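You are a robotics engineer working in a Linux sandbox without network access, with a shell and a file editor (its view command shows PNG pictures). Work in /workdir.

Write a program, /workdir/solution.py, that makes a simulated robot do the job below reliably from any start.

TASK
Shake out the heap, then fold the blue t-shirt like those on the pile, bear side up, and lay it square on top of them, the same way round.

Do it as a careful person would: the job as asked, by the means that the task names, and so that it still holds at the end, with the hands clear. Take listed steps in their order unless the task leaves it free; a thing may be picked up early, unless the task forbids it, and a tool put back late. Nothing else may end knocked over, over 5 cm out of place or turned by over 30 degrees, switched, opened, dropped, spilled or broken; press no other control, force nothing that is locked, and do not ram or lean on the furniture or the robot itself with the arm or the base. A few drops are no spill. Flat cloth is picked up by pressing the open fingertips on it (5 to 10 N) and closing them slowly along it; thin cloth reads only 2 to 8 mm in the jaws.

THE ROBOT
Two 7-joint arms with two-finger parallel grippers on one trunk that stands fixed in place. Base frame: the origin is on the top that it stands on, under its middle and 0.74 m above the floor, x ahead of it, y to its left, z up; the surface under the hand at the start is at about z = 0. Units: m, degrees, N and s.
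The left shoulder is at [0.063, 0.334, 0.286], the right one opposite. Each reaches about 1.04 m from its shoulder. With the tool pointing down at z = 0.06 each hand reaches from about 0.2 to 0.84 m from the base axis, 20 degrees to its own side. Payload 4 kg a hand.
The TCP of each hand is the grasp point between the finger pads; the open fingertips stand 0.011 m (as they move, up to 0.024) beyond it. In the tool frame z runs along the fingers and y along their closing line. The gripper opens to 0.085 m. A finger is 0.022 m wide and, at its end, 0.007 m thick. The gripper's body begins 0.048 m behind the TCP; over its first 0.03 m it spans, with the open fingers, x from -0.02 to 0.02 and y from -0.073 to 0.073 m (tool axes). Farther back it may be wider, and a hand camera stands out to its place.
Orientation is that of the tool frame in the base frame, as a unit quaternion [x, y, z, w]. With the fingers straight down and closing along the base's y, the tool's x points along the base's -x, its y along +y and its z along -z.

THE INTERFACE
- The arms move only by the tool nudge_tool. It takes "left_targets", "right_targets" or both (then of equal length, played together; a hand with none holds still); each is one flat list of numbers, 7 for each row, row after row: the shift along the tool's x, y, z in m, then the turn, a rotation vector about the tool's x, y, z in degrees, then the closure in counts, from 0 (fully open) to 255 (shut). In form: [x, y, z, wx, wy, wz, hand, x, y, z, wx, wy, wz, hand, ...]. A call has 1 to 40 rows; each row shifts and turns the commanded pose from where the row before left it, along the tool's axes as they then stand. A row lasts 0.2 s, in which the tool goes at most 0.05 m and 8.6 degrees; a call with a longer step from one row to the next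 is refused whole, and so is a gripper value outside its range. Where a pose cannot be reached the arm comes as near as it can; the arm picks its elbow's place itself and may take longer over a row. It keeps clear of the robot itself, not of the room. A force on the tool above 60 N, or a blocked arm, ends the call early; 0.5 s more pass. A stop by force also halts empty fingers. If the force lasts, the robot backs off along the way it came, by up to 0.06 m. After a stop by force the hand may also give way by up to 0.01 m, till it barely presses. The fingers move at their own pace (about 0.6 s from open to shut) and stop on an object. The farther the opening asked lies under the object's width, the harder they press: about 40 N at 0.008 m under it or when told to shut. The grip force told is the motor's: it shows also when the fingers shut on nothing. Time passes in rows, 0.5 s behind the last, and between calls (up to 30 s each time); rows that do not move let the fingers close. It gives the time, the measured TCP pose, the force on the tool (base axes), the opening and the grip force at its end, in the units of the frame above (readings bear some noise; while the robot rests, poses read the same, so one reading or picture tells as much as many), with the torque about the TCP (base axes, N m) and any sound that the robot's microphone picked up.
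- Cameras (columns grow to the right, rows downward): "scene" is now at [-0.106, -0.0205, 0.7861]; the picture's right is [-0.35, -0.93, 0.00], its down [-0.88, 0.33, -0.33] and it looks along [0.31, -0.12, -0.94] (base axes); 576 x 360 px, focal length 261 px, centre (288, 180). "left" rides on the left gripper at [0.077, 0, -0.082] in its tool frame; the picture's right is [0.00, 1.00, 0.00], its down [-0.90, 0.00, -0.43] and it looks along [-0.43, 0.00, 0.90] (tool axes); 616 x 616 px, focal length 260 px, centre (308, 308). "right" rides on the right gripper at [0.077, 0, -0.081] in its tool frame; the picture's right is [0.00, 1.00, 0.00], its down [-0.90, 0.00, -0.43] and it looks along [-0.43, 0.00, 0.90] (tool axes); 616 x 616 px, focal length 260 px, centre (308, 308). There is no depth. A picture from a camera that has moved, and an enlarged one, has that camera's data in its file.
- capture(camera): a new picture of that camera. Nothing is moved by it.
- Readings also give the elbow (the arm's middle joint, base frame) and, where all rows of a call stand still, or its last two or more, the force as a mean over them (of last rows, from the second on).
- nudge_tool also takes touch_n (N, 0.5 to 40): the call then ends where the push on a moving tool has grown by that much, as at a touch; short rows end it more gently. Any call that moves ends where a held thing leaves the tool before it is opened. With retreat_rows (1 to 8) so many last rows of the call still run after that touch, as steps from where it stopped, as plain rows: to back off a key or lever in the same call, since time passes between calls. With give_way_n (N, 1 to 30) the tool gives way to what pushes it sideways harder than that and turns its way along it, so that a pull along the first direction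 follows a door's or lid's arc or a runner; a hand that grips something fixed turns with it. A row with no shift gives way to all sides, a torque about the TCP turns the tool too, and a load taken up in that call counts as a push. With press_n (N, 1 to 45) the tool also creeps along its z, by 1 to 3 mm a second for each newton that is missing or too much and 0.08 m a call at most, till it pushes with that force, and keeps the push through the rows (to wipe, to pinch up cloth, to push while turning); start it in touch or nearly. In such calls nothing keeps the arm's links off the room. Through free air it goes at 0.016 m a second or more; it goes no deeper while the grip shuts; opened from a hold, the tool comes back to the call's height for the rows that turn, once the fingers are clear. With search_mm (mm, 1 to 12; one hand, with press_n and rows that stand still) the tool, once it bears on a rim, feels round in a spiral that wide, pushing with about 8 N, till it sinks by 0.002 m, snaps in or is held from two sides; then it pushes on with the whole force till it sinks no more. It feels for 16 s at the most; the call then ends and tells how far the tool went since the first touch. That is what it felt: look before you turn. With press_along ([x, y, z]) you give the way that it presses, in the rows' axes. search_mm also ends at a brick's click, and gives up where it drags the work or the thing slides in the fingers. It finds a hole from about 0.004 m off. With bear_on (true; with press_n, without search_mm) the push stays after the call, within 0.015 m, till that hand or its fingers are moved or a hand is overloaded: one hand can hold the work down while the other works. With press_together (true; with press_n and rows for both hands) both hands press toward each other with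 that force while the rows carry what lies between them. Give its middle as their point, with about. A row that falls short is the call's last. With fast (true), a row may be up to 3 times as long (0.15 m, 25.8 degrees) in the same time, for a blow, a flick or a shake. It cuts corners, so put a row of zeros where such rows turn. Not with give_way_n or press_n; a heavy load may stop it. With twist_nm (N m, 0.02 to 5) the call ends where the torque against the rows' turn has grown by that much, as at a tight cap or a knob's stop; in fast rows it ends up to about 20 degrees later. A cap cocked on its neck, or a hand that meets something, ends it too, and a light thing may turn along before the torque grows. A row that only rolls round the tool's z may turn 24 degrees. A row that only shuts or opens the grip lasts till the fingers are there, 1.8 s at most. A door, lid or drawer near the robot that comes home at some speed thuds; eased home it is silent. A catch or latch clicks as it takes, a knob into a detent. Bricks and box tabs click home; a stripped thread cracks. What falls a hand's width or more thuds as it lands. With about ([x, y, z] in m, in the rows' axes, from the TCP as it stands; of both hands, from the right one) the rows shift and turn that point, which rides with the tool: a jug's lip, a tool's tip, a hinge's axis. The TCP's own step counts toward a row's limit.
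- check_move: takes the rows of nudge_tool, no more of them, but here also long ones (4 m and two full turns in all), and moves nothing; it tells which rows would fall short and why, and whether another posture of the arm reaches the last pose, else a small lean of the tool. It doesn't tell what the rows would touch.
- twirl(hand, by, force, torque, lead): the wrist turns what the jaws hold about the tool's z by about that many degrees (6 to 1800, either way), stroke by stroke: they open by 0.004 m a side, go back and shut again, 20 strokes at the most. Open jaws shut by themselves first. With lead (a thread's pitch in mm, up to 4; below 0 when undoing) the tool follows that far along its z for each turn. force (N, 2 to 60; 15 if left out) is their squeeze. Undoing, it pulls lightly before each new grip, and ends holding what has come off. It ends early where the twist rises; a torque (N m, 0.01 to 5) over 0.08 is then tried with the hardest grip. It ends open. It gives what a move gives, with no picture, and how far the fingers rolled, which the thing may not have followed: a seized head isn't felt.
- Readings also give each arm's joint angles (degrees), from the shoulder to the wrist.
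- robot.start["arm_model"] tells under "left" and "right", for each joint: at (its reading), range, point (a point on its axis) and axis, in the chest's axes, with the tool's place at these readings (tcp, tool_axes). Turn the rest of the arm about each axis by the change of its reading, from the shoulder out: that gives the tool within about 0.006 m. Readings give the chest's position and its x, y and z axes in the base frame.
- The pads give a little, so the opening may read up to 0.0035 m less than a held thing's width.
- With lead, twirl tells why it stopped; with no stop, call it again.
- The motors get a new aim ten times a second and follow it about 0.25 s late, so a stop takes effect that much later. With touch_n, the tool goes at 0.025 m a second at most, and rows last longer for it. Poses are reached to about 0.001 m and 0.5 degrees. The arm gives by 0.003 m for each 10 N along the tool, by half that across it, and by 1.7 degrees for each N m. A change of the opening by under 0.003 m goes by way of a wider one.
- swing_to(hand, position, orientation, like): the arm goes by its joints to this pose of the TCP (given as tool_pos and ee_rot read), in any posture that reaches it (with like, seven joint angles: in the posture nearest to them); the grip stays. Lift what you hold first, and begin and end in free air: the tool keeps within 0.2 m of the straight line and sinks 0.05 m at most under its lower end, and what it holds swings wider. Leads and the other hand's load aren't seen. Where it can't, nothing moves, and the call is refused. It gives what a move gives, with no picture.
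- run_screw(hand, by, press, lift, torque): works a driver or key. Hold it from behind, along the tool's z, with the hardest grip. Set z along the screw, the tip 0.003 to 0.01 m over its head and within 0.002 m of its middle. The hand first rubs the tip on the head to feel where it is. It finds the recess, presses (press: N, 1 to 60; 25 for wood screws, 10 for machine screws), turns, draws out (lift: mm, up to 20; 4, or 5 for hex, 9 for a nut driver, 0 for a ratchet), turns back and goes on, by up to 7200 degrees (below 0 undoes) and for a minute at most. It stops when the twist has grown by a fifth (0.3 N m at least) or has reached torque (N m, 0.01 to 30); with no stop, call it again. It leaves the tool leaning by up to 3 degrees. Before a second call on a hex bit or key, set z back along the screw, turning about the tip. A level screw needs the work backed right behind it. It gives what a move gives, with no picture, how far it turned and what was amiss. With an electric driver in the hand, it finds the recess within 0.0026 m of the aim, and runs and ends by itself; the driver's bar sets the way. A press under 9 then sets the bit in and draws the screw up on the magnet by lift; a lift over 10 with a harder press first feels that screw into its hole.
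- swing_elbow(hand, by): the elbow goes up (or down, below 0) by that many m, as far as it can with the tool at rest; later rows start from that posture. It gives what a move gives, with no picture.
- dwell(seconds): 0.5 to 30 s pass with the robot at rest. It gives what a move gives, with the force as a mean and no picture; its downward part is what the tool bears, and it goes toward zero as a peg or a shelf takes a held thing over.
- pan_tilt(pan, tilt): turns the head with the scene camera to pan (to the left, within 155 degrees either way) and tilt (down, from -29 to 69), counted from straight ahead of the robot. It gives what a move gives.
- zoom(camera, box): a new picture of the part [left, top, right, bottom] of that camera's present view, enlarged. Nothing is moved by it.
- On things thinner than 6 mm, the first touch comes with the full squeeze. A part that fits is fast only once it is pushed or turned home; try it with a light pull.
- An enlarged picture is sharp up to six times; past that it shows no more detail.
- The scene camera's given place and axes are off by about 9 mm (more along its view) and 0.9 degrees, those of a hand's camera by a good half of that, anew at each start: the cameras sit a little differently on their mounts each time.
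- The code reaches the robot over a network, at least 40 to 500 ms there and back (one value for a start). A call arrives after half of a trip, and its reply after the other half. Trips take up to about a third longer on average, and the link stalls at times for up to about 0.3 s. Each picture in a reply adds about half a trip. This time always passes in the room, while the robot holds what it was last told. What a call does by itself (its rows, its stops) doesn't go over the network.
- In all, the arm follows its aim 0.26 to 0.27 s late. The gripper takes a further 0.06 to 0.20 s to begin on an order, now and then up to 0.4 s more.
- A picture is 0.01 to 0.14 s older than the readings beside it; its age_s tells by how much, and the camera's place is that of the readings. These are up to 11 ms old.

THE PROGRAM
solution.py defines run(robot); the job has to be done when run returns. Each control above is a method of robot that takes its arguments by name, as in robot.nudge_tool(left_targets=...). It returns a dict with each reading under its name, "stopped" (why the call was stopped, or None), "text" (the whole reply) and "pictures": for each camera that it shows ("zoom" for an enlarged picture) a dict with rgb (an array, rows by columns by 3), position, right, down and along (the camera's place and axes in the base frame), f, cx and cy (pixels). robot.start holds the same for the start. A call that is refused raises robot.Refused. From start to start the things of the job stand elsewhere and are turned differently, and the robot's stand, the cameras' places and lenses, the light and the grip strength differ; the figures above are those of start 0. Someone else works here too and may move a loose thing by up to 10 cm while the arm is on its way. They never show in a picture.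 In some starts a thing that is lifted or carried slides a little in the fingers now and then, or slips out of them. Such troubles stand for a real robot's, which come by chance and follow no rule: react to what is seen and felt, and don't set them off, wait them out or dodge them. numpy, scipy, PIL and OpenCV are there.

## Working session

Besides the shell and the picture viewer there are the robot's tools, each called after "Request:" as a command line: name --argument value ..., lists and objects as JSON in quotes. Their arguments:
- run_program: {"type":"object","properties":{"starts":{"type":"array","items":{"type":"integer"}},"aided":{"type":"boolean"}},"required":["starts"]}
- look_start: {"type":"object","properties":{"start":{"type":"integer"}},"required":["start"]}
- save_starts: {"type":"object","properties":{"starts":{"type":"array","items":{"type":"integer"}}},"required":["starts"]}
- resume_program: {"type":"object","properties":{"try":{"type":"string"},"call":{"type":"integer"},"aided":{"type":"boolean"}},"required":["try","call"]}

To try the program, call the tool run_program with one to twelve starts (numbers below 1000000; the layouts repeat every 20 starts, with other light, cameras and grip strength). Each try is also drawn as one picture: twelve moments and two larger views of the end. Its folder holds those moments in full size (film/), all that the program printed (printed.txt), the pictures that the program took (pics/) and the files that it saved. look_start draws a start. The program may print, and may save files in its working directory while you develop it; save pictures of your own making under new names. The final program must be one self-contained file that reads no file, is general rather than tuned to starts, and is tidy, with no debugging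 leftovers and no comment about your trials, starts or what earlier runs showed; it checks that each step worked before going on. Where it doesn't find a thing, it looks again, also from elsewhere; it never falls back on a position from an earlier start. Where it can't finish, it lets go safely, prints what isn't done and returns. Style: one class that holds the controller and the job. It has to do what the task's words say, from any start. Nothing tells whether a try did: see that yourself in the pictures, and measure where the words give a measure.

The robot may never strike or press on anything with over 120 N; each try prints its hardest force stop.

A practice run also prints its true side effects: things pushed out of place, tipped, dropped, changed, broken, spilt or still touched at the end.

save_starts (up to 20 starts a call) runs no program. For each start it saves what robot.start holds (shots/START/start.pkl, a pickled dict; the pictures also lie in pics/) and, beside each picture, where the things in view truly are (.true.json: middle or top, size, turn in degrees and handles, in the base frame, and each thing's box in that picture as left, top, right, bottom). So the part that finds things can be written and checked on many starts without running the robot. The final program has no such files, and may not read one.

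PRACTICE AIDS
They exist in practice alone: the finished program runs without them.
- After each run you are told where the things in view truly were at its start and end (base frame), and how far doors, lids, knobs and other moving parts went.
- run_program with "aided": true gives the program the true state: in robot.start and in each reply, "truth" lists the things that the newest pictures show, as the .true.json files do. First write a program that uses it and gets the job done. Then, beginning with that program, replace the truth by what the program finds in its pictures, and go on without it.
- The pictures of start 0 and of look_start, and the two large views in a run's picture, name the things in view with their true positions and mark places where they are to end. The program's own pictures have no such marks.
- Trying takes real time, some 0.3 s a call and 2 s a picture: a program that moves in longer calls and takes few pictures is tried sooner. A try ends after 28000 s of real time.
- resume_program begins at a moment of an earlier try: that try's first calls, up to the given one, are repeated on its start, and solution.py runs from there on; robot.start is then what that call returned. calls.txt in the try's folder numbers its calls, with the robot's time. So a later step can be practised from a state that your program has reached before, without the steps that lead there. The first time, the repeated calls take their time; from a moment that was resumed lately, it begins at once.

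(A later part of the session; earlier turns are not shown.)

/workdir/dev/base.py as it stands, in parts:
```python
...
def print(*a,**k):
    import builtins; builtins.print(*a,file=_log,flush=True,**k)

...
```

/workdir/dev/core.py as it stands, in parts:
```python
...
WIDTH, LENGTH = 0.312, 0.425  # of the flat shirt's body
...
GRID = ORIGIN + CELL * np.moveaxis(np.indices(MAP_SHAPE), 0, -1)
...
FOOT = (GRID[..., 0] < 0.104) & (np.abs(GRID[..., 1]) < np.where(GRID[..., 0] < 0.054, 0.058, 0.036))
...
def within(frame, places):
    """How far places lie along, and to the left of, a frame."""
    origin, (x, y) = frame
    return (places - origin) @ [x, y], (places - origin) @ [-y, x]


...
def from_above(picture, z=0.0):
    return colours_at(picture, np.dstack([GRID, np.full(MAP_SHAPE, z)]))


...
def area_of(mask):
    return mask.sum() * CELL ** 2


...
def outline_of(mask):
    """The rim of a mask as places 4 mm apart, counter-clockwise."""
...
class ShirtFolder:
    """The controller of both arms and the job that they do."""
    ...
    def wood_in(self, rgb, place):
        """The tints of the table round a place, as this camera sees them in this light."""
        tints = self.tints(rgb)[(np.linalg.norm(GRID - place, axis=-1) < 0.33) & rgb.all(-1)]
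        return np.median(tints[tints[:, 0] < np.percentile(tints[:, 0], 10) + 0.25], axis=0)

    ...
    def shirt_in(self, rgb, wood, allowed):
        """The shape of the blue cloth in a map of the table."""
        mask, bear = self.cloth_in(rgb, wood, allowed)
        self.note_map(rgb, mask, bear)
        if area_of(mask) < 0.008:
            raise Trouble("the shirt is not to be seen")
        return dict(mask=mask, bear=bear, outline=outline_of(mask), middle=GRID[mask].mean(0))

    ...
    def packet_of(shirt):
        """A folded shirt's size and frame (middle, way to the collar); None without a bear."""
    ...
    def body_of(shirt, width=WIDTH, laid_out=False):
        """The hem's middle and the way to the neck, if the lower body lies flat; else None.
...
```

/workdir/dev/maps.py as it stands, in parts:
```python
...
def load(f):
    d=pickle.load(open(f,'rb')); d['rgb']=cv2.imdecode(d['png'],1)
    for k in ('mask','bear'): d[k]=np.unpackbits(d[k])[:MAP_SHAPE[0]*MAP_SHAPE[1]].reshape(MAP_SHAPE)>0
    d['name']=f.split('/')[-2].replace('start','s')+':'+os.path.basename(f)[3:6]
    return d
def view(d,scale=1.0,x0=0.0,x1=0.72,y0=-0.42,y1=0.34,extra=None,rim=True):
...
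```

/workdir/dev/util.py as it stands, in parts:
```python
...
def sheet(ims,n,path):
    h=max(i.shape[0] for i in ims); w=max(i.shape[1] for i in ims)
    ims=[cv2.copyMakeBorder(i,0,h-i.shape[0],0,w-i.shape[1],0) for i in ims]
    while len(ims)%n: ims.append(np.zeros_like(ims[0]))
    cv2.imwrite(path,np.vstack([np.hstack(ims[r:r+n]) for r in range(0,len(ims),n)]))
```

```bash
cd /workdir && cat > dev/slv2.py <<'E'
import sys,re; sys.path.insert(0,'/workdir/dev')
from maps import *
sh=lambda D:dict(mask=D['mask'],bear=D['bear'],outline=outline_of(D['mask']),middle=GRID[D['mask']].mean(0))
rows=[]
for d in sorted(glob.glob('/workdir/runs/0[234]*_start*')):
    if not os.path.exists(d+'/log.txt'): continue
    n=0;flat=None
    for l in open(d+'/log.txt'):
        m=re.match(r'\[(\d+)\]',l)
        if m: n=int(m.group(1))
        if 'NOTE sides 0' in l: flat=n
        if 'NOTE fill' in l and flat:
          try:
            F,P=(load(f'{d}/map{k:03d}.pkl') for k in (flat,n))
            b0=ShirtFolder.body_of(sh(F),laid_out=True); p=ShirtFolder.packet_of(sh(P))
            al,ac=within(b0,sh(F)['outline'])
            rows.append((min(ac.max(),-ac.min())-WIDTH/2,max(ac.max(),-ac.min())-WIDTH/2,area_of(F['mask']),area_of(p['bear']),float(l.split()[-1]),d[-12:],flat,n))
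          except Exception as e: print(d,e)
rows.sort()
print(len(rows))
for r in rows[:26]: print('min %.3f max %.3f area %.4f bear %.4f fill %.3f %s %d %d'%r)
print(np.percentile([r[0] for r in rows],[10,25,50,90]), np.percentile([r[3] for r in rows],[0,5,10,25,50,90]))
ims=[]
for r in rows[:12]:
    ims+=[view(load(f'/workdir/runs/{r[5]}/map{k:03d}.pkl'),0.8) for k in r[6:]]
util.sheet(ims,6,'/workdir/pics/a.png')
E
timeout 120 python3 dev/slv2.py; cat dev/core.py; grep -n "def from_above" -A14 solution.py; grep -n "def close_up" -A22 solution.py; grep -n "def tints" -B1 -A8 solution.py;  grep -n "self.wood" solution.py; cat runs/042_start309/pics/200_zoom.json
```

```text
54
min 0.006 max 0.019 area 0.1248 bear 0.0065 fill 0.882 037_start251 133 199
min 0.010 max 0.063 area 0.1314 bear 0.0068 fill 0.887 036_start216 142 201
min 0.013 max 0.070 area 0.1295 bear 0.0077 fill 0.885 040_start283 135 199
min 0.013 max 0.072 area 0.1337 bear 0.0081 fill 0.894 036_start214 111 170
min 0.017 max 0.033 area 0.1318 bear 0.0072 fill 0.935 039_start259 324 387
min 0.019 max 0.031 area 0.1326 bear 0.0069 fill 0.926 039_start267 172 243
min 0.019 max 0.080 area 0.1312 bear 0.0062 fill 0.897 040_start275 136 204
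min 0.022 max 0.040 area 0.1324 bear 0.0079 fill 0.899 040_start268 258 317
min 0.023 max 0.061 area 0.1303 bear 0.0086 fill 0.925 039_start267 600 667
min 0.023 max 0.085 area 0.1293 bear 0.0079 fill 0.900 039_start257 131 202
min 0.023 max 0.028 area 0.1284 bear 0.0075 fill 0.876 039_start256 101 155
min 0.025 max 0.031 area 0.1336 bear 0.0078 fill 0.942 039_start261 438 507
min 0.025 max 0.038 area 0.1336 bear 0.0080 fill 0.933 036_start222 120 182
min 0.027 max 0.038 area 0.1323 bear 0.0080 fill 0.909 039_start254 706 763
min 0.027 max 0.050 area 0.1346 bear 0.0074 fill 0.906 037_start240 173 237
min 0.027 max 0.041 area 0.1315 bear 0.0086 fill 0.913 040_start270 356 421
min 0.027 max 0.046 area 0.1360 bear 0.0083 fill 0.924 039_start261 186 259
min 0.028 max 0.077 area 0.1362 bear 0.0088 fill 0.915 040_start266 125 184
min 0.029 max 0.031 area 0.1263 bear 0.0077 fill 0.899 039_start252 194 263
min 0.029 max 0.042 area 0.1363 bear 0.0082 fill 0.946 040_start272 183 251
min 0.029 max 0.044 area 0.1366 bear 0.0081 fill 0.922 036_start215 168 232
min 0.029 max 0.035 area 0.1333 bear 0.0065 fill 0.911 037_start243 207 259
min 0.030 max 0.082 area 0.1326 bear 0.0077 fill 0.891 036_start217 181 248
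min 0.030 max 0.035 area 0.1333 bear 0.0080 fill 0.827 036_start213 737 807
min 0.030 max 0.033 area 0.1345 bear 0.0075 fill 0.837 037_start245 244 309
min 0.030 max 0.044 area 0.1289 bear 0.0078 fill 0.856 039_start253 174 240
[0.01931487 0.02688169 0.03080476 0.0431298 ] [0.006224  0.006732  0.0069596 0.007404  0.00782   0.0085584]
"""Shake out a crumpled t-shirt, fold it like those on the pile and stack it on them."""
import contextlib
import itertools

import cv2
import numpy as np
from scipy import interpolate, ndimage, optimize
from scipy.spatial.transform import Rotation

LEFT, RIGHT = HANDS = ("left", "right")
OTHER = {LEFT: RIGHT, RIGHT: LEFT}
SIDE = {LEFT: 1, RIGHT: -1}
UP = np.array([0.0, 0.0, 1.0])
OPEN, AJAR, LOOSE, SHUT = 0, 140, 180, 255
FINGERTIP = 0.023  # how far the nearly shut fingers stand out beyond the TCP

WIDTH, LENGTH = 0.312, 0.425  # of the flat shirt's body
CUFF = 0.305  # how far from the hem the sleeves end
PILE_WIDTH, PILE_LENGTH, PILE_TOP = 0.189, 0.229, 0.051
FLAP = (WIDTH - PILE_WIDTH) / 2  # how much of each side is folded in
TAB = 0.026  # how much of an edge the jaws take in
HANG = 0.44  # the height from which the shirt hangs clear of the table

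# The shelf that overhangs the table: how far it stands out of the wall, and its underside.
SHELF_DEPTH, SHELF_Z = 0.30, 0.645
# The box round the handle of the door beside the table, x counted from the wall.
DOOR_HANDLE = np.array([(-0.07, 0.55, 0.28), (0.1, 1.0, 0.33)])
# Balls that wrap an arm: (from joint, to joint, share of the way, radius) ...
ARM_BALLS = [(0, 1, -0.7, 0.05), (0, 1, 0.0, 0.05), (0, 1, 1.0, 0.075),
             (1, 3, 0.25, 0.06), (1, 3, 0.45, 0.052), (1, 3, 0.65, 0.052), (1, 3, 0.83, 0.062),
             (1, 3, 1.0, 0.07), (3, 5, 0.2, 0.06), (3, 5, 0.4, 0.052), (3, 5, 0.6, 0.045),
             (3, 5, 0.8, 0.046), (3, 5, 1.0, 0.052), (5, 6, 0.4, 0.045), (5, 6, 0.8, 0.042)]
# ... and its gripper with the cameras: (x, y, z from the fingertips in tool axes, radius).
HAND_BALLS = np.array([(0, 0, -0.158, 0.043), (0, 0, -0.108, 0.04), (0.05, 0.025, -0.173, 0.028),
                       (0.05, -0.025, -0.173, 0.028), (0.08, 0, -0.115, 0.026),
                       (-0.052, 0, -0.138, 0.026), (0, 0.03, -0.078, 0.026),
                       (0, -0.03, -0.078, 0.026), (0, 0, -0.035, 0.016)])
RADII = np.r_[[ball[3] for ball in ARM_BALLS], HAND_BALLS[:, 3]]
# The post that carries the head, with its foot plate: (x, y, z, radius).
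POST = np.array([(0, 0, 0.03, 0.055), (0.05, 0, 0.09, 0.04), (-0.06, 0, 0.08, 0.05)]
                + [(-0.02 * i, 0, 0.12 + 0.09 * i, 0.05) for i in range(8)]
                + [(-0.14, 0, 0.86, 0.13)])

# Maps of the table are indexed [x, y]: their cell size, first cell and shape.
CELL, ORIGIN, MAP_SHAPE = 0.002, np.array([-0.26, -0.9]), (560, 780)
GRID = ORIGIN + CELL * np.moveaxis(np.indices(MAP_SHAPE), 0, -1)
# The cells that the foot of its own post hides from the head camera.
FOOT = (GRID[..., 0] < 0.104) & (np.abs(GRID[..., 1]) < np.where(GRID[..., 0] < 0.054, 0.058, 0.036))


class Trouble(Exception):
    """A step did not work out."""


class NoRoom(Trouble):
    """A step was not begun, because the arms have no room for it."""


def unit(vector):
    return np.asarray(vector, float) / np.linalg.norm(vector)


def at(place, z):
    """The point at height z over a place on the table."""
    return np.array([place[0], place[1], z], float)


def course(degrees):
    return np.array([np.cos(np.radians(degrees)), np.sin(np.radians(degrees))])


def bearing(vector):
    return float(np.degrees(np.arctan2(vector[1], vector[0])))


def wrap(degrees):
    return (degrees + 180) % 360 - 180


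def spot(frame, along, across):
    """A place given along, and to the left of, a frame (origin, direction) on the table."""
    origin, (x, y) = frame
    return origin + np.multiply.outer(along, [x, y]) + np.multiply.outer(across, [-y, x])


def within(frame, places):
    """How far places lie along, and to the left of, a frame."""
    origin, (x, y) = frame
    return (places - origin) @ [x, y], (places - origin) @ [-y, x]


def aim(heading, lean=0.0, roll=0.0):
    """Tool axes with the fingers leaned from straight down toward a heading.

    With no roll the hand's camera is on the heading's side and the jaws close across it.
    """
    turn = Rotation.from_euler("ZYZ", [heading, -lean, roll], degrees=True)
    return turn.as_matrix() @ np.diag([1.0, -1.0, -1.0])


def rotation(vectors):
    """Rotation matrices for an array of rotation vectors."""
    turns = Rotation.from_rotvec(np.reshape(vectors, (-1, 3)))
    return turns.as_matrix().reshape(*np.shape(vectors), 3)


def turn_between(start, end):
    """Rotation vector, in the axes of start, that turns start into end."""
    return Rotation.from_matrix(np.swapaxes(start, -1, -2) @ end).as_rotvec()


def project(picture, points):
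    rays = np.asarray(points) - picture["position"]
    depth = np.maximum(rays @ picture["along"], 1e-6)
    return np.stack([picture["cx"] + picture["f"] * (rays @ picture["right"]) / depth,
                     picture["cy"] + picture["f"] * (rays @ picture["down"]) / depth], -1)


def colours_at(picture, points):
    """What a picture shows at a 2-D array of points; black where they are out of view."""
    pixels = np.clip(project(picture, points) - 0.5, -9, 9999).astype(np.float32)
    return cv2.remap(np.ascontiguousarray(picture["rgb"]), pixels, None, cv2.INTER_LINEAR)


def from_above(picture, z=0.0):
    return colours_at(picture, np.dstack([GRID, np.full(MAP_SHAPE, z)]))


def sample(field, places):
    cells = np.moveaxis((np.asarray(places) - ORIGIN) / CELL, -1, 0)
    return ndimage.map_coordinates(field, cells, output=float, order=1, mode="nearest")


def disc(radius):
    return cv2.getStructuringElement(cv2.MORPH_ELLIPSE, (2 * radius + 1, 2 * radius + 1))


def morph(mask, operation, radius):
    return cv2.morphologyEx(mask.astype(np.uint8), operation, disc(radius)) > 0


def area_of(mask):
    return mask.sum() * CELL ** 2


def largest(mask):
    labels, count = ndimage.label(mask)
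    return labels == 1 + np.bincount(labels.ravel())[1:].argmax() if count else mask


def resample(polygon, step):
    """Evenly spaced points round a closed polygon."""
    closed = np.vstack([polygon, polygon[:1]])
    length = np.r_[0, np.cumsum(np.linalg.norm(np.diff(closed, axis=0), axis=1))]
    marks = np.arange(0, length[-1], step)
    return np.stack([np.interp(marks, length, column) for column in closed.T], 1)


def outline_of(mask):
    """The rim of a mask as places 4 mm apart, counter-clockwise."""
    rims, _ = cv2.findContours(mask.astype(np.uint8), cv2.RETR_EXTERNAL, cv2.CHAIN_APPROX_NONE)
    rim = ORIGIN + CELL * max(rims, key=len)[:, 0, ::-1]
    if cv2.contourArea(rim.astype(np.float32), oriented=True) < 0:
        rim = rim[::-1]
    return resample(ndimage.gaussian_filter1d(rim, 1.0, axis=0, mode="wrap"), 0.004)


def corners_of(outline):
    """The points that stick out of an outline: (tip, direction into the cloth, sharpness)."""
    ahead, behind = (np.roll(outline, shift, 0) - outline for shift in (-7, 7))
    bend = np.degrees(np.arctan2(behind[:, 1] * ahead[:, 0] - behind[:, 0] * ahead[:, 1],
                                 -(ahead * behind).sum(1)))
    peaks = (bend == ndimage.maximum_filter1d(bend, 13, mode="wrap")) & (bend > 35)
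    return [(outline[k], unit(unit(ahead[k]) + unit(behind[k])), bend[k])
            for k in np.flatnonzero(peaks)]


class ShirtFolder:
    """The controller of both arms and the job that they do."""

    def __init__(self, robot):
        self.robot = robot
        self.state = dict(robot.start)
        self.arms = {hand: self.arm_model(hand) for hand in HANDS}
        self.goal = {hand: self.measured(hand) for hand in HANDS}
        self.grip = {hand: OPEN for hand in HANDS}
        self.random = np.random.default_rng(0)
        self.wall = None
        self.mount = np.zeros(6)
        self.wood = None
        self.pile = None
        self.lane = 0.0
        self.reached_pile = False
        self.refolds = 0

    # ------------------------------------------------------------------ readings

    def call(self, name, **arguments):
        try:
            reply = getattr(self.robot, name)(**arguments)
        except self.robot.Refused as refusal:
            raise Trouble(f"{name} was refused: {refusal}") from refusal
        self.state.update(reply)
        return reply

    def measured(self, hand):
        """A hand's pose. Here and throughout, that is its fingertips' place and its tool axes."""
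        axes = Rotation.from_quat(self.state[hand + "_ee_rot"]).as_matrix()
        return self.state[hand + "_tool_pos"] + FINGERTIP * axes[:, 2], axes

    def joints(self, hand):
        return np.radians(self.state[hand + "_joint angles"])

    def span(self):
        return np.linalg.norm(self.measured(LEFT)[0] - self.measured(RIGHT)[0])

    def holds(self, hand):
        return self.grip[hand] == SHUT and self.state[hand + "_gripper_width"] > 0.0008

    # ------------------------------------------------------------------ kinematics

    def arm_model(self, hand):
        model, chest = self.state["arm_model"][hand], np.array(self.state["chest position"])
        axes = np.array([unit(axis) for axis in model["axis"]])
        cross = np.array([np.cross(np.eye(3), axis) for axis in axes])
        tool = Rotation.from_matrix(np.transpose(model["tool_axes"])).as_matrix()
        return dict(at=np.radians(model["at"]), range=np.radians(model["range"]).T, axes=axes,
                    cross=cross, points=model["point"] + chest, tool=tool,
                    tip=model["tcp"] + chest + FINGERTIP * tool[:, 2])

    def forward(self, hand, postures):
        """Fingertips, tool axes, joint points and joint axes for rows of joint angles."""
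        arm = self.arms[hand]
        change = (postures - arm["at"])[..., None, None]
        turns = (np.eye(3) + np.sin(change) * arm["cross"]
                 + (1 - np.cos(change)) * (arm["cross"] @ arm["cross"]))
        turn, shift = np.tile(np.eye(3), (len(postures), 1, 1)), 0.0
        points, axes = [], []
        for joint, point in enumerate(arm["points"]):
            points.append(turn @ point + shift)
            axes.append(turn @ arm["axes"][joint])
            turn = turn @ turns[:, joint]
            shift = points[-1] - turn @ point
        return turn @ arm["tip"] + shift, turn @ arm["tool"], np.stack(points, 1), np.stack(axes, 1)

    def inverse(self, hand, postures, pose, rounds):
        """Bring postures to a pose with the least joint motion, as the arm does; tell the miss."""
        for _ in range(rounds):
            place, tool, points, axes = self.forward(hand, postures)
            error = np.c_[pose[0] - place,
                          Rotation.from_matrix(pose[1] @ tool.swapaxes(1, 2)).as_rotvec()]
            slope = np.concatenate([np.cross(axes, place[:, None] - points), axes], 2)
            normal = slope.swapaxes(1, 2) @ slope + 1e-4 * np.eye(6)
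            step = (slope @ np.linalg.solve(normal, error[..., None]))[..., 0]
            postures = postures + step / np.maximum(1, np.abs(step).max(1, keepdims=True) / 0.4)
        return postures, np.abs(error).max(1)

    def postures_for(self, hand, pose):
        """Many different postures that reach a pose, all with the elbow forward or outward."""
        low, high = self.arms[hand]["range"]
        seeds = np.vstack([self.joints(hand), self.random.uniform(low, high, (250, 7))])
        found, miss = self.inverse(hand, seeds, pose, 30)
        found = found[miss < 0.003]
        for joint in (1, 3):
            found[found[:, joint] < 0] = self.mirrored(found[found[:, joint] < 0], joint)
        found = np.radians(wrap(np.degrees(np.vstack([found, self.mirrored(found, 5)]))))
        if len(found):
            found = self.inverse(hand, found, pose, 4)[0]
        found = found[((found > low) & (found < high)).all(1) & self.bent(found) & (found[:, 2] < 0.45)]
        return found[np.unique(np.round(found / 0.25), axis=0, return_index=True)[1]]

    @staticmethod
    def bent(postures):
        """Whether shoulder and wrist are far enough from straight for a swing to end there."""
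        return (np.abs(postures[..., 1]) > 0.15) & (np.abs(postures[..., 5]) > 0.5)

    @staticmethod
    def mirrored(postures, joint):
        """The same arm shapes with one hinge bent the other way round."""
        postures = postures.copy()
        postures[:, joint] *= -1
        postures[:, [joint - 1, joint + 1]] += np.pi
        return postures

    def balls(self, hand, postures):
        place, tool, points, _ = self.forward(hand, postures.reshape(-1, 7))
        arm = [points[:, a] + share * (points[:, b] - points[:, a]) for a, b, share, _ in ARM_BALLS]
        gripper = place[:, None] + HAND_BALLS[:, :3] @ tool.swapaxes(1, 2)
        return np.concatenate([np.stack(arm, 1), gripper], 1).reshape(*postures.shape[:-1], -1, 3)

    @staticmethod
    def gap(balls, radii, others, other_radii):
        square = ((balls ** 2).sum(-1)[..., :, None] + (others ** 2).sum(-1)[..., None, :]
                  - 2 * balls @ others.swapaxes(-1, -2))
        return (np.sqrt(np.abs(square)) - radii[:, None] - other_radii).min((-1, -2))
< truncated lines 324-1204 >
...m(cells - wish, axis=1).argmin()] for wish in wishes]

    def corner_pairs(self, tips, left_at, by_hem):
        """Pairs of corners to shake the shirt by, the best first, without the one just left.

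        Sharp corners far apart open it most; those a body's width apart may be the hem's.
        """
        pairs = []
        for (a, _, sharp_a), (b, _, sharp_b) in itertools.combinations(tips, 2):
            gap = np.linalg.norm(a - b)
            fresh = any(all(np.linalg.norm(tip - place) > 0.11 for place in left_at) for tip in (a, b))
            if fresh and by_hem and 0.15 < gap < 0.31:
                pairs.append((sharp_a + sharp_b + self.random.uniform(0, 20), a, b))
            if fresh and not by_hem and gap > 0.27:
                pairs.append((1000 * gap + min(sharp_a, 90) + min(sharp_b, 90), a, b))
        return [pair[1:] for pair in sorted(pairs, key=lambda pair: -pair[0])]

    def single_grips(self, shirt, tips):
        """Places to lift the shirt by with one hand, the best first."""
        tips = tips + [(shirt["middle"], self.random.uniform(0, 180), 0)]
        return [tip[:2] for tip in sorted(tips, key=lambda tip: (
            0.3 * abs(tip[0][0] - 0.4) - np.linalg.norm(tip[0] - shirt["middle"])
            - 0.0005 * min(tip[2], 90) + self.random.uniform(0, 0.02)))]

    def spread(self):
        """Shake the shirt out till it lies flat and ready for folding."""
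        left_at, by_corners, by_hem, misses = [], 0, 0, 0
        for shakes in range(24):
            shirt = self.persist(self.find_shirt, 3)
            body = self.body_of(shirt)
            self.note("spread", bool(body), area_of(shirt["mask"]), body and within(body, shirt["outline"])[0].max())
            if body and self.lies_ready(shirt, body, 0.004 * shakes):
                return
            tips = [(tip + (TAB + 0.015 * (misses % 4)) * inward, bearing(inward), sharpness)
                    for tip, inward, sharpness in corners_of(shirt["outline"])]
            steps = []
            if body and by_hem < 4:
                pair = self.hem_grips(shirt, body, 0.004 + 0.008 * (misses % 3))
                steps += [(self.shake_out, pair, True)]
            if by_corners in (2, 4):
                pairs = self.corner_pairs(tips, left_at, True)
                steps += [(self.shake_out, pair, True) for pair in pairs[:2]]
            if by_corners < 6:
                pairs = self.corner_pairs(tips, left_at, False)
                steps += [(self.shake_out, pair, False) for pair in pairs[:2]]
            steps += [(self.draw_out, *grip) for grip in self.single_grips(shirt, tips)]
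            try:
                left_at, misses = self.first_with_room(steps[misses // 3 % len(steps):]), 0
                by_corners = by_corners + (not body) if left_at else 0
                by_hem = by_hem + bool(body) if left_at else 0
            except Trouble as trouble:
                self.note("trouble", trouble)
                left_at, misses = [], misses + 1
                self.recover()
        raise Trouble("the shirt could not be shaken out flat")

    def fold(self, edges, crease, height, land):
        path, landed = self.arc(edges, crease, height, land)
        self.move(*self.take_edges(edges, path), pace=0.025)
        self.check_hold(*edges)
        self.smooth_off({hand: outward for hand, (_, outward) in landed.items()})

    def fold_side(self, shirt, body, hand, width):
        """Lay the side that is toward a hand, with its sleeve, over onto the back."""
        side = -SIDE[hand]
        outward = bearing(body[1]) + 90 * side
        along, across = within(body, shirt["outline"])
        sleeve = shirt["outline"][np.argmax(side * across - 0.4 * np.abs(along - CUFF))]
        edge = (side * across)[along < 0.04].max()
        hem = spot(body, 0.018, side * np.clip(edge, width / 2 - 0.025, width / 2 + 0.01))
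        crease = spot(body, 0, side * (width / 2 - FLAP - 0.004)), body[1]
        grips = [{hand: (hem, outward + slant), OTHER[hand]: (sleeve, outward + slant)}
                 for slant in (0, 15, -15)]
        self.first_with_room((self.fold, edges, crease, 0.3, 0.018) for edges in grips)

    def fold_top(self, shirt, body):
        """Lay the top over onto the hem, which brings the bear up."""
        cells = GRID[shirt["mask"]]
        along = within(body, cells)[0]
        lower, upper = cells[along < 0.12].mean(0), cells[along > along.max() - 0.12].mean(0)
        strip, neck = (upper, unit(upper - lower)), bearing(upper - lower)
        along, across = within(strip, shirt["outline"])

        def shoulder(out):
            return spot(strip, along[np.abs(across - out) < 0.004].max(initial=along.max() - 0.04), out)

        to_wall = self.wall - spot(strip, along.max(), 0)[0]
        crease = spot(strip, along.max() - min(PILE_LENGTH + 0.007, to_wall / 2), 0), course(neck + 90)
        grips = [{hand: (shoulder(-out * side), neck - slant * side) for hand, side in SIDE.items()}
                 for out, slant in ((0.078, 55), (0.082, 70), (0.078, 40))]
        self.first_with_room((self.fold, edges, crease, 0.26, 0.024) for edges in grips)

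    def sides_folded(self, shirt):
        """How many sides of the shirt lie folded in, and the frame of its body."""
        for count in range(3):
            width = WIDTH - count * FLAP
            body = self.body_of(shirt, width, laid_out=True)
            if body:
                along, across = within(body, shirt["outline"])
                self.note("sides", count, across.min() + width / 2, across.max() - width / 2, along.max())
                if abs(along.max() - LENGTH) < 0.07 and all(
                        (-SIDE[hand] * across).max() < width / 2 + 0.04 for hand in HANDS[:count]):
                    return count, body
        raise Trouble("the shirt did not fold as it should")

    def folded(self, shirt):
        """The shirt as a packet, if it has the pile's size and shows its bear; else None."""
        packet = self.packet_of(shirt)
        if packet:
            self.note("packet", packet["size"], bearing(packet["frame"][1]), area_of(packet["bear"]))
        if (packet and np.abs(packet["size"] - [PILE_LENGTH, PILE_WIDTH]).max() < 0.05
                and area_of(packet["bear"]) > 0.003):
            return packet
        return None

    def fold_up(self):
        """Fold both sides in and then the top down, looking at the result of each fold."""
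        self.note("sleeves")
        for _ in range(8):
            shirt = self.look()
            packet = self.folded(shirt)
            if packet:
                return packet
            count, body = self.sides_folded(shirt)
            try:
                if count < 2:
                    self.fold_side(shirt, body, HANDS[count], WIDTH - count * FLAP)
                else:
                    self.fold_top(shirt, body)
            except Trouble as trouble:
                self.note("trouble", trouble)
                self.recover()
        raise Trouble("the shirt could not be folded")

    def slide_path(self, fold):
        """The path on which the packet, drawn by the middle of its fold, ends square on the pile.

        The packet trails like a cart, so the path is laid out for its axle. The hand rises
        before the pile, so that the packet's corners clear the pile's edge.
        """
        axle = 0.15
        end, corner = axle - PILE_LENGTH / 2 + 0.006, spot(self.pile, 0.28, 0.012)
        stops = [spot(fold, axle, 0), spot(fold, axle - 0.1, 0),
                 np.array([max(corner[0] + 0.07, 0.32), max(corner[1] + 0.1, self.pile[0][1] + 0.05)]),
                 corner, spot(self.pile, end, 0.005)]
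        track = interpolate.BSpline([0, 0, 0, 1, 2, 3, 3, 3], stops, 2)
        path = []
        for share in np.linspace(0, 3, 22)[1:]:
            ahead = unit(track(share, 1))
            place = track(share) + (axle - TAB) * ahead
            z = np.interp(np.linalg.norm(place - spot(self.pile, end - axle + TAB, 0)),
                          [0, 0.06, 0.12, 0.26, 0.34], [0.072, 0.115, 0.155, 0.11, 0.025])
            path.append(({RIGHT: at(place, z)}, {RIGHT: bearing(-ahead) - bearing(fold[1])}))
        return path

    def stack(self):
        """Draw the folded shirt onto the pile."""
        self.find_pile()
        packet = self.folded(self.look())
        if packet is None or abs(bearing(packet["frame"][1]) - 30) > 70:
            raise Trouble("the folded shirt does not lie ready")
        frame = packet["middle"], packet["frame"][1]
        along, across = within(frame, packet["outline"])
        fold = spot(frame, along[np.abs(across) < 0.015].min() + 0.002, 0), frame[1]
        edge = {RIGHT: (fold[0], bearing(-fold[1]))}
        way = self.take_edges(edge, self.slide_path(fold), rounded=True)
        self.reached_pile = True
        self.move(*way, pace=0.025)
        self.check_hold(RIGHT)
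        self.smooth_off({RIGHT: bearing(-self.pile[1])})

    def smooth_out(self):
        """Stroke the stacked shirt outward from its middle, where drawing it leaves a trough."""
        stops = [at(spot(self.pile, along, 0), PILE_TOP + z)
                 for along in (-0.025, 0.02, 0.065) for z in (0.07, 0.028)]
        way = self.approach([[{RIGHT: (stop, aim(bearing(self.pile[1]) + turn, 20)),
                               "stiff": (10, 1, 10)} for stop in stops] for turn in (180, 0)])[1]
        for high, low in zip(way[::2], way[1::2]):
            self.move(dict(high, **{RIGHT: (*high[RIGHT], LOOSE)}), low)
            stroke = {RIGHT: (low[RIGHT][0] - 0.01 * UP, None, OPEN), "rows": 7}
            self.move({"rows": 8}, stroke, {"rows": 2},
                      press_n=2.5, press_along=(-UP @ self.goal[RIGHT][1]).tolist())
            self.move(high)
        self.let_go(RIGHT)

    def check_stack(self):
        """See that the shirt lies on the pile, bear up and the same way round; tell if neatly."""
        top = self.folded(self.look_down(self.pile[0], PILE_TOP + 0.02))
        if top is None:
            raise Trouble("the shirt does not lie folded on the pile")
        along, across = within(self.pile, GRID[top["bear"]])
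        slant = np.degrees(np.arctan2(2 * np.cov(along, across)[0, 1], along.var() - across.var())) / 2
        overhang = area_of(top["mask"] & self.off_pile(0.03))
        self.note("stacked", along.mean(), across.mean(), slant, overhang)
        in_place = -0.08 < along.mean() < 0 and abs(across.mean()) < 0.045
        if not (in_place and abs(slant) < 18 and overhang < 0.001):
            raise Trouble("the shirt does not lie square on the pile")
        return abs(across.mean()) < 0.035 and abs(slant) < 10

    def insist(self, neat):
        """Have work that is passable but not neat done anew, though no more than twice."""
        if not neat and self.refolds < 2:
            self.refolds += 1
            raise Trouble("the folded shirt is not neat")

    def do_job(self):
        self.spread()
        packet = self.fold_up()
        self.note("fill", area_of(packet["mask"]) / packet["size"].prod())
        self.insist(area_of(packet["mask"]) > 0.865 * packet["size"].prod())
        self.persist(self.stack, 2)
        with contextlib.suppress(Trouble):
            self.persist(self.smooth_out, 2)
        self.insist(self.persist(self.check_stack, 2))

    def run(self):
        try:
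            self.persist(self.get_ready, 3)
            self.persist(self.do_job, 6)
        except Trouble as trouble:
            self.recover()
            print(f"The shirt is not folded and stacked as asked: {trouble}.")
        if self.wall:
            with contextlib.suppress(Trouble):
                self.park()
125:def from_above(picture, z=0.0):
126-    return colours_at(picture, np.dstack([GRID, np.full(MAP_SHAPE, z)]))
127-
128-
129-def sample(field, places):
130-    cells = np.moveaxis((np.asarray(places) - ORIGIN) / CELL, -1, 0)
131-    return ndimage.map_coordinates(field, cells, output=float, order=1, mode="nearest")
132-
133-
134-def disc(radius):
135-    return cv2.getStructuringElement(cv2.MORPH_ELLIPSE, (2 * radius + 1, 2 * radius + 1))
136-
137-
138-def morph(mask, operation, radius):
139-    return cv2.morphologyEx(mask.astype(np.uint8), operation, disc(radius)) > 0
691:    def close_up(self, points):
692-        """An enlarged head camera picture that holds all the points."""
693-        pixels = project(self.corrected(self.head), points)
694-        size = self.head["rgb"].shape[1::-1]
695-        box = [int(edge) for edge in np.r_[np.clip(pixels.min(0), 0, size),
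696-                                           np.clip(pixels.max(0) + 1, 0, size)]]
697-        return self.corrected(self.call("zoom", camera="scene", box=box)["pictures"]["zoom"])
698-
699-    @staticmethod
700-    def tints(rgb):
701-        """Blueness and redness, both independent of brightness."""
702-        smooth = cv2.GaussianBlur(rgb.astype(np.float32), (0, 0), 0.8)
703-        red, green, blue = np.moveaxis(np.log(smooth + 5), -1, 0)
704-        return np.dstack([blue - red, red - 1.6 * green + 0.6 * blue])
705-
706-    def wood_in(self, rgb, place):
707-        """The tints of the table round a place, as this camera sees them in this light."""
708-        tints = self.tints(rgb)[(np.linalg.norm(GRID - place, axis=-1) < 0.33) & rgb.all(-1)]
709-        return np.median(tints[tints[:, 0] < np.percentile(tints[:, 0], 10) + 0.25], axis=0)
710-
711-    def survey(self):
712-        """Learn the table's colour and find the wall; tell where the wood is bare."""
713-        self.head = self.capture("scene")
699-    @staticmethod
700:    def tints(rgb):
701-        """Blueness and redness, both independent of brightness."""
702-        smooth = cv2.GaussianBlur(rgb.astype(np.float32), (0, 0), 0.8)
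703-        red, green, blue = np.moveaxis(np.log(smooth + 5), -1, 0)
704-        return np.dstack([blue - red, red - 1.6 * green + 0.6 * blue])
705-
706-    def wood_in(self, rgb, place):
707-        """The tints of the table round a place, as this camera sees them in this light."""
708-        tints = self.tints(rgb)[(np.linalg.norm(GRID - place, axis=-1) < 0.33) & rgb.all(-1)]
190:        self.wood = None
715:        self.wood = self.wood_in(rgb, (0.2, -0.1))
716:        bare = (self.tints(rgb)[..., 0] - self.wood[0] < 0.22) & rgb.all(-1)
737:        grey = (self.tints(picture["rgb"])[..., 0] - self.wood[0] - 0.1) / 0.15
801:        return self.shirt_in(from_above(picture, 0.004), self.wood, free & ~FOOT)
859:        mask, bear = self.cloth_in(colours_at(picture, plane), self.wood, True)
871:        return self.shirt_in(rgb, self.wood_in(rgb, place + [0.08, 0.12]),
{"position": [-0.0873, -0.0063, 0.7983], "right": [-0.0862, -0.9963, 0.0], "down": [-0.863, 0.0747, -0.4996], "along": [0.4978, -0.0431, -0.8662], "f": 410.0, "cx": 263.3, "cy": 105.8, "age_s": 0.016}
```

View /workdir/pics/a.png

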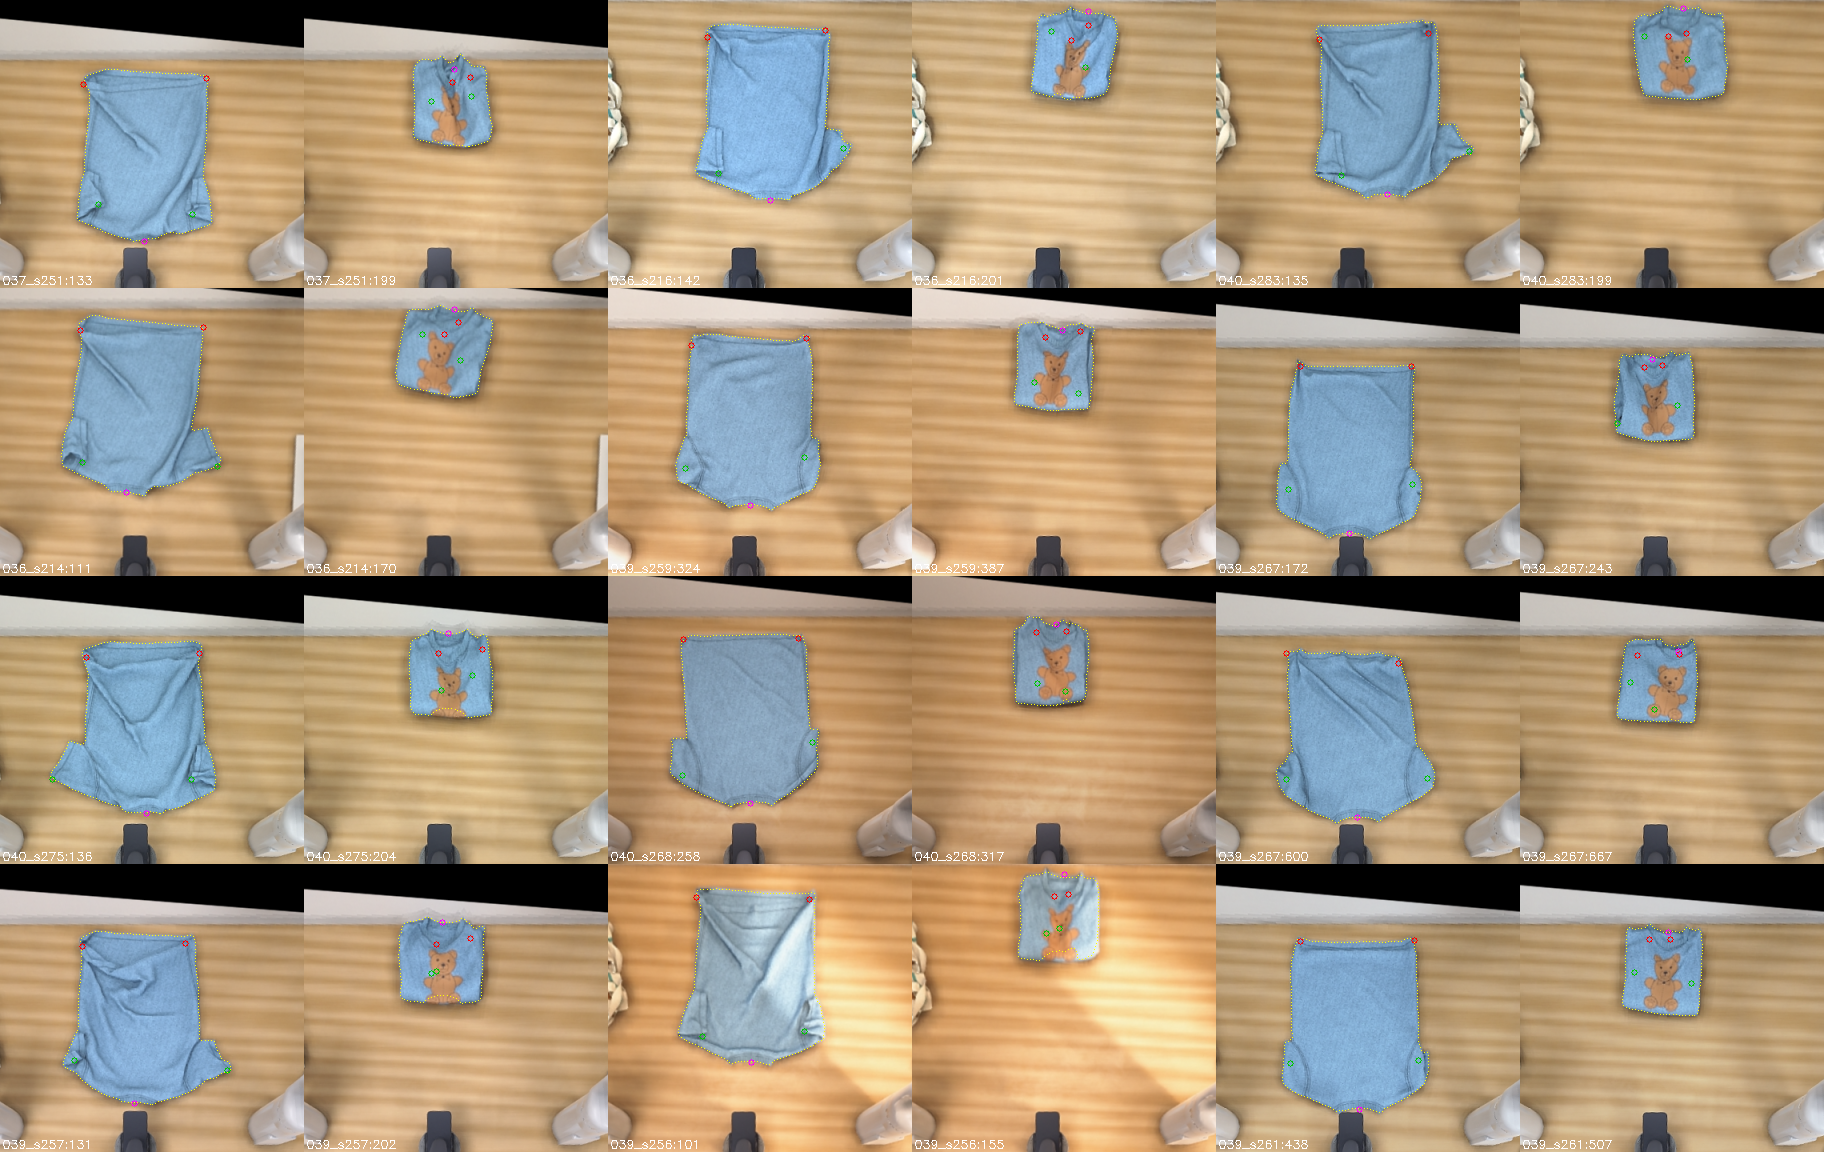

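```bash
cd /workdir && cat > dev/slv3.py <<'E'
import sys,re,json; sys.path.insert(0,'/workdir/dev')
from maps import *
S=ShirtFolder.__new__(ShirtFolder)
def shirt(f):
    p={k:(np.array(v) if isinstance(v,list) else v) for k,v in json.load(open(f[:-3]+'json')).items()}
    p['rgb']=cv2.imread(f)[...,::-1]
    rgb=from_above(p,0.004)
    return S.shirt_in(rgb,S.wood_in(rgb,(0.2,-0.1)),(GRID[...,1]>-0.36)&~FOOT&(GRID[...,0]<0.75))
for d in [d for r in sys.argv[1:] for d in sorted(glob.glob(f'/workdir/runs/{r}_start*'))]:
    fs=sorted(glob.glob(d+'/pics/*_zoom.png'),key=lambda f:int(os.path.basename(f).split('_')[0]))
    out=d[-12:]
    for f in fs[-6:]:
        try:
            s=shirt(f); a=area_of(s['mask'])
            if a>0.12:
                b=S.body_of(s,laid_out=True); al,ac=within(b,s['outline'])
                out+=' | flat %.3f %.3f a %.3f'%(ac.max()-WIDTH/2,-ac.min()-WIDTH/2,a)
            p=S.packet_of(s)
            if p and a<0.07: out+=' | bear %.4f fill %.3f'%(area_of(p['bear']),a/p['size'].prod())
        except Exception as e: out+=' | ?'
    print(out)
E
timeout 200 python3 dev/slv3.py 042 025
```

```text
042_start300 | ? | ? | ? | ? | ? | ?
042_start301 | ? | ? | ? | ? | ? | ?
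042_start302 | ? | ? | ? | ? | ? | ?
042_start303 | ? | ? | ? | ? | ? | ?
042_start304 | ? | ? | ? | ? | ? | ?
042_start305 | ? | ? | ? | ? | ? | ?
042_start306 | ? | ? | ? | ? | ? | ?
042_start307 | ? | ? | ? | ? | ? | ?
042_start308 | ? | ? | ? | ? | ? | ?
042_start309 | ? | ? | ? | ? | ? | ?
042_start310 | ? | ? | ? | ? | ? | ?
042_start311 | ? | ? | ? | ? | ? | ?
025_start200 | ? | ? | ? | ? | ? | ?
025_start201 | ? | ? | ? | ? | ? | ?
025_start202 | ? | ? | ? | ? | ? | ?
025_start203 | ? | ? | ? | ? | ? | ?
025_start204 | ? | ? | ? | ? | ? | ?
025_start205 | ? | ? | ? | ? | ? | ?
025_start206 | ? | ? | ? | ? | ? | ?
025_start207 | ? | ? | ? | ? | ? | ?
025_start208 | ? | ? | ? | ? | ? | ?
025_start209 | ? | ? | ? | ? | ? | ?
025_start210 | ? | ? | ? | ? | ? | ?
025_start211 | ? | ? | ? | ? | ? | ?
```

```bash
cd /workdir && sed -i "s/out+=' | ?'/out+=' | '+repr(e)[:60]/; s/^S=ShirtFolder.__new__(ShirtFolder)/S=ShirtFolder.__new__(ShirtFolder); S.note=lambda *a,**k:None/" dev/slv3.py && timeout 200 python3 dev/slv3.py 042 025
```

```text
042_start300 | AttributeError("'ShirtFolder' object has no attribute 'note_ | AttributeError("'ShirtFolder' object has no attribute 'note_ | AttributeError("'ShirtFolder' object has no attribute 'note_ | AttributeError("'ShirtFolder' object has no attribute 'note_ | AttributeError("'ShirtFolder' object has no attribute 'note_ | AttributeError("'ShirtFolder' object has no attribute 'note_
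042_start301 | AttributeError("'ShirtFolder' object has no attribute 'note_ | AttributeError("'ShirtFolder' object has no attribute 'note_ | AttributeError("'ShirtFolder' object has no attribute 'note_ | AttributeError("'ShirtFolder' object has no attribute 'note_ | AttributeError("'ShirtFolder' object has no attribute 'note_ | AttributeError("'ShirtFolder' object has no attribute 'note_
042_start302 | AttributeError("'ShirtFolder' object has no attribute 'note_ | AttributeError("'ShirtFolder' object has no attribute 'note_ | AttributeError("'ShirtFolder' object has no attribute 'note_ | AttributeError("'ShirtFolder' object has no attribute 'note_ | AttributeError("'ShirtFolder' object has no attribute 'note_ | AttributeError("'ShirtFolder' object has no attribute 'note_
042_start303 | AttributeError("'ShirtFolder' object has no attribute 'note_ | AttributeError("'ShirtFolder' object has no attribute 'note_ | AttributeError("'ShirtFolder' object has no attribute 'note_ | AttributeError("'ShirtFolder' object has no attribute 'note_ | AttributeError("'ShirtFolder' object has no attribute 'note_ | AttributeError("'ShirtFolder' object has no attribute 'note_
042_start304 | AttributeError("'ShirtFolder' object has no attribute 'note_ | AttributeError("'ShirtFolder' object has no attribute 'note_ | AttributeError("'ShirtFolder' object has no attribute 'note_ | AttributeError("'ShirtFolder' object has no attribute 'note_ | AttributeError("'ShirtFolder' object has no attribute 'note_ | AttributeError("'ShirtFolder' object has no attribute 'note_
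042_start305 | AttributeError("'ShirtFolder' object has no attribute 'note_ | AttributeError("'ShirtFolder' object has no attribute 'note_ | AttributeError("'ShirtFolder' object has no attribute 'note_ | AttributeError("'ShirtFolder' object has no attribute 'note_ | AttributeError("'ShirtFolder' object has no attribute 'note_ | AttributeError("'ShirtFolder' object has no attribute 'note_
042_start306 | AttributeError("'ShirtFolder' object has no attribute 'note_ | AttributeError("'ShirtFolder' object has no attribute 'note_ | AttributeError("'ShirtFolder' object has no attribute 'note_ | AttributeError("'ShirtFolder' object has no attribute 'note_ | AttributeError("'ShirtFolder' object has no attribute 'note_ | AttributeError("'ShirtFolder' object has no attribute 'note_
042_start307 | AttributeError("'ShirtFolder' object has no attribute 'note_ | AttributeError("'ShirtFolder' object has no attribute 'note_ | AttributeError("'ShirtFolder' object has no attribute 'note_ | AttributeError("'ShirtFolder' object has no attribute 'note_ | AttributeError("'ShirtFolder' object has no attribute 'note_ | AttributeError("'ShirtFolder' object has no attribute 'note_
042_start308 | AttributeError("'ShirtFolder' object has no attribute 'note_ | AttributeError("'ShirtFolder' object has no attribute 'note_ | AttributeError("'ShirtFolder' object has no attribute 'note_ | AttributeError("'ShirtFolder' object has no attribute 'note_ | AttributeError("'ShirtFolder' object has no attribute 'note_ | AttributeError("'ShirtFolder' object has no attribute 'note_
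042_start309 | AttributeError("'ShirtFolder' object has no attribute 'note_ | AttributeError("'ShirtFolder' object has no attribute 'note_ | AttributeError("'ShirtFolder' object has no attribute 'note_ | AttributeError("'ShirtFolder' object has no attribute 'note_ | AttributeError("'ShirtFolder' object has no attribute 'note_ | AttributeError("'ShirtFolder' object has no attribute 'note_
042_start310 | AttributeError("'ShirtFolder' object has no attribute 'note_ | AttributeError("'ShirtFolder' object has no attribute 'note_ | AttributeError("'ShirtFolder' object has no attribute 'note_ | AttributeError("'ShirtFolder' object has no attribute 'note_ | AttributeError("'ShirtFolder' object has no attribute 'note_ | AttributeError("'ShirtFolder' object has no attribute 'note_
042_start311 | AttributeError("'ShirtFolder' object has no attribute 'note_ | AttributeError("'ShirtFolder' object has no attribute 'note_ | AttributeError("'ShirtFolder' object has no attribute 'note_ | AttributeError("'ShirtFolder' object has no attribute 'note_ | AttributeError("'ShirtFolder' object has no attribute 'note_ | AttributeError("'ShirtFolder' object has no attribute 'note_
025_start200 | AttributeError("'ShirtFolder' object has no attribute 'note_ | AttributeError("'ShirtFolder' object has no attribute 'note_ | AttributeError("'ShirtFolder' object has no attribute 'note_ | AttributeError("'ShirtFolder' object has no attribute 'note_ | AttributeError("'ShirtFolder' object has no attribute 'note_ | AttributeError("'ShirtFolder' object has no attribute 'note_
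025_start201 | AttributeError("'ShirtFolder' object has no attribute 'note_ | AttributeError("'ShirtFolder' object has no attribute 'note_ | AttributeError("'ShirtFolder' object has no attribute 'note_ | AttributeError("'ShirtFolder' object has no attribute 'note_ | AttributeError("'ShirtFolder' object has no attribute 'note_ | AttributeError("'ShirtFolder' object has no attribute 'note_
025_start202 | AttributeError("'ShirtFolder' object has no attribute 'note_ | AttributeError("'ShirtFolder' object has no attribute 'note_ | AttributeError("'ShirtFolder' object has no attribute 'note_ | AttributeError("'ShirtFolder' object has no attribute 'note_ | AttributeError("'ShirtFolder' object has no attribute 'note_ | AttributeError("'ShirtFolder' object has no attribute 'note_
025_start203 | AttributeError("'ShirtFolder' object has no attribute 'note_ | AttributeError("'ShirtFolder' object has no attribute 'note_ | AttributeError("'ShirtFolder' object has no attribute 'note_ | AttributeError("'ShirtFolder' object has no attribute 'note_ | AttributeError("'ShirtFolder' object has no attribute 'note_ | AttributeError("'ShirtFolder' object has no attribute 'note_
025_start204 | AttributeError("'ShirtFolder' object has no attribute 'note_ | AttributeError("'ShirtFolder' object has no attribute 'note_ | AttributeError("'ShirtFolder' object has no attribute 'note_ | AttributeError("'ShirtFolder' object has no attribute 'note_ | AttributeError("'ShirtFolder' object has no attribute 'note_ | AttributeError("'ShirtFolder' object has no attribute 'note_
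025_start205 | AttributeError("'ShirtFolder' object has no attribute 'note_ | AttributeError("'ShirtFolder' object has no attribute 'note_ | AttributeError("'ShirtFolder' object has no attribute 'note_ | AttributeError("'ShirtFolder' object has no attribute 'note_ | AttributeError("'ShirtFolder' object has no attribute 'note_ | AttributeError("'ShirtFolder' object has no attribute 'note_
025_start206 | AttributeError("'ShirtFolder' object has no attribute 'note_ | AttributeError("'ShirtFolder' object has no attribute 'note_ | AttributeError("'ShirtFolder' object has no attribute 'note_ | AttributeError("'ShirtFolder' object has no attribute 'note_ | AttributeError("'ShirtFolder' object has no attribute 'note_ | AttributeError("'ShirtFolder' object has no attribute 'note_
025_start207 | AttributeError("'ShirtFolder' object has no attribute 'note_ | AttributeError("'ShirtFolder' object has no attribute 'note_ | AttributeError("'ShirtFolder' object has no attribute 'note_ | AttributeError("'ShirtFolder' object has no attribute 'note_ | AttributeError("'ShirtFolder' object has no attribute 'note_ | AttributeError("'ShirtFolder' object has no attribute 'note_
025_start208 | AttributeError("'ShirtFolder' object has no attribute 'note_ | AttributeError("'ShirtFolder' object has no attribute 'note_ | AttributeError("'ShirtFolder' object has no attribute 'note_ | AttributeError("'ShirtFolder' object has no attribute 'note_ | AttributeError("'ShirtFolder' object has no attribute 'note_ | AttributeError("'ShirtFolder' object has no attribute 'note_
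025_start209 | AttributeError("'ShirtFolder' object has no attribute 'note_ | AttributeError("'ShirtFolder' object has no attribute 'note_ | AttributeError("'ShirtFolder' object has no attribute 'note_ | AttributeError("'ShirtFolder' object has no attribute 'note_ | AttributeError("'ShirtFolder' object has no attribute 'note_ | AttributeError("'ShirtFolder' object has no attribute 'note_
025_start210 | AttributeError("'ShirtFolder' object has no attribute 'note_ | AttributeError("'ShirtFolder' object has no attribute 'note_ | AttributeError("'ShirtFolder' object has no attribute 'note_ | AttributeError("'ShirtFolder' object has no attribute 'note_ | AttributeError("'ShirtFolder' object has no attribute 'note_ | AttributeError("'ShirtFolder' object has no attribute 'note_
025_start211 | AttributeError("'ShirtFolder' object has no attribute 'note_ | AttributeError("'ShirtFolder' object has no attribute 'note_ | AttributeError("'ShirtFolder' object has no attribute 'note_ | AttributeError("'ShirtFolder' object has no attribute 'note_ | AttributeError("'ShirtFolder' object has no attribute 'note_ | AttributeError("'ShirtFolder' object has no attribute 'note_
```

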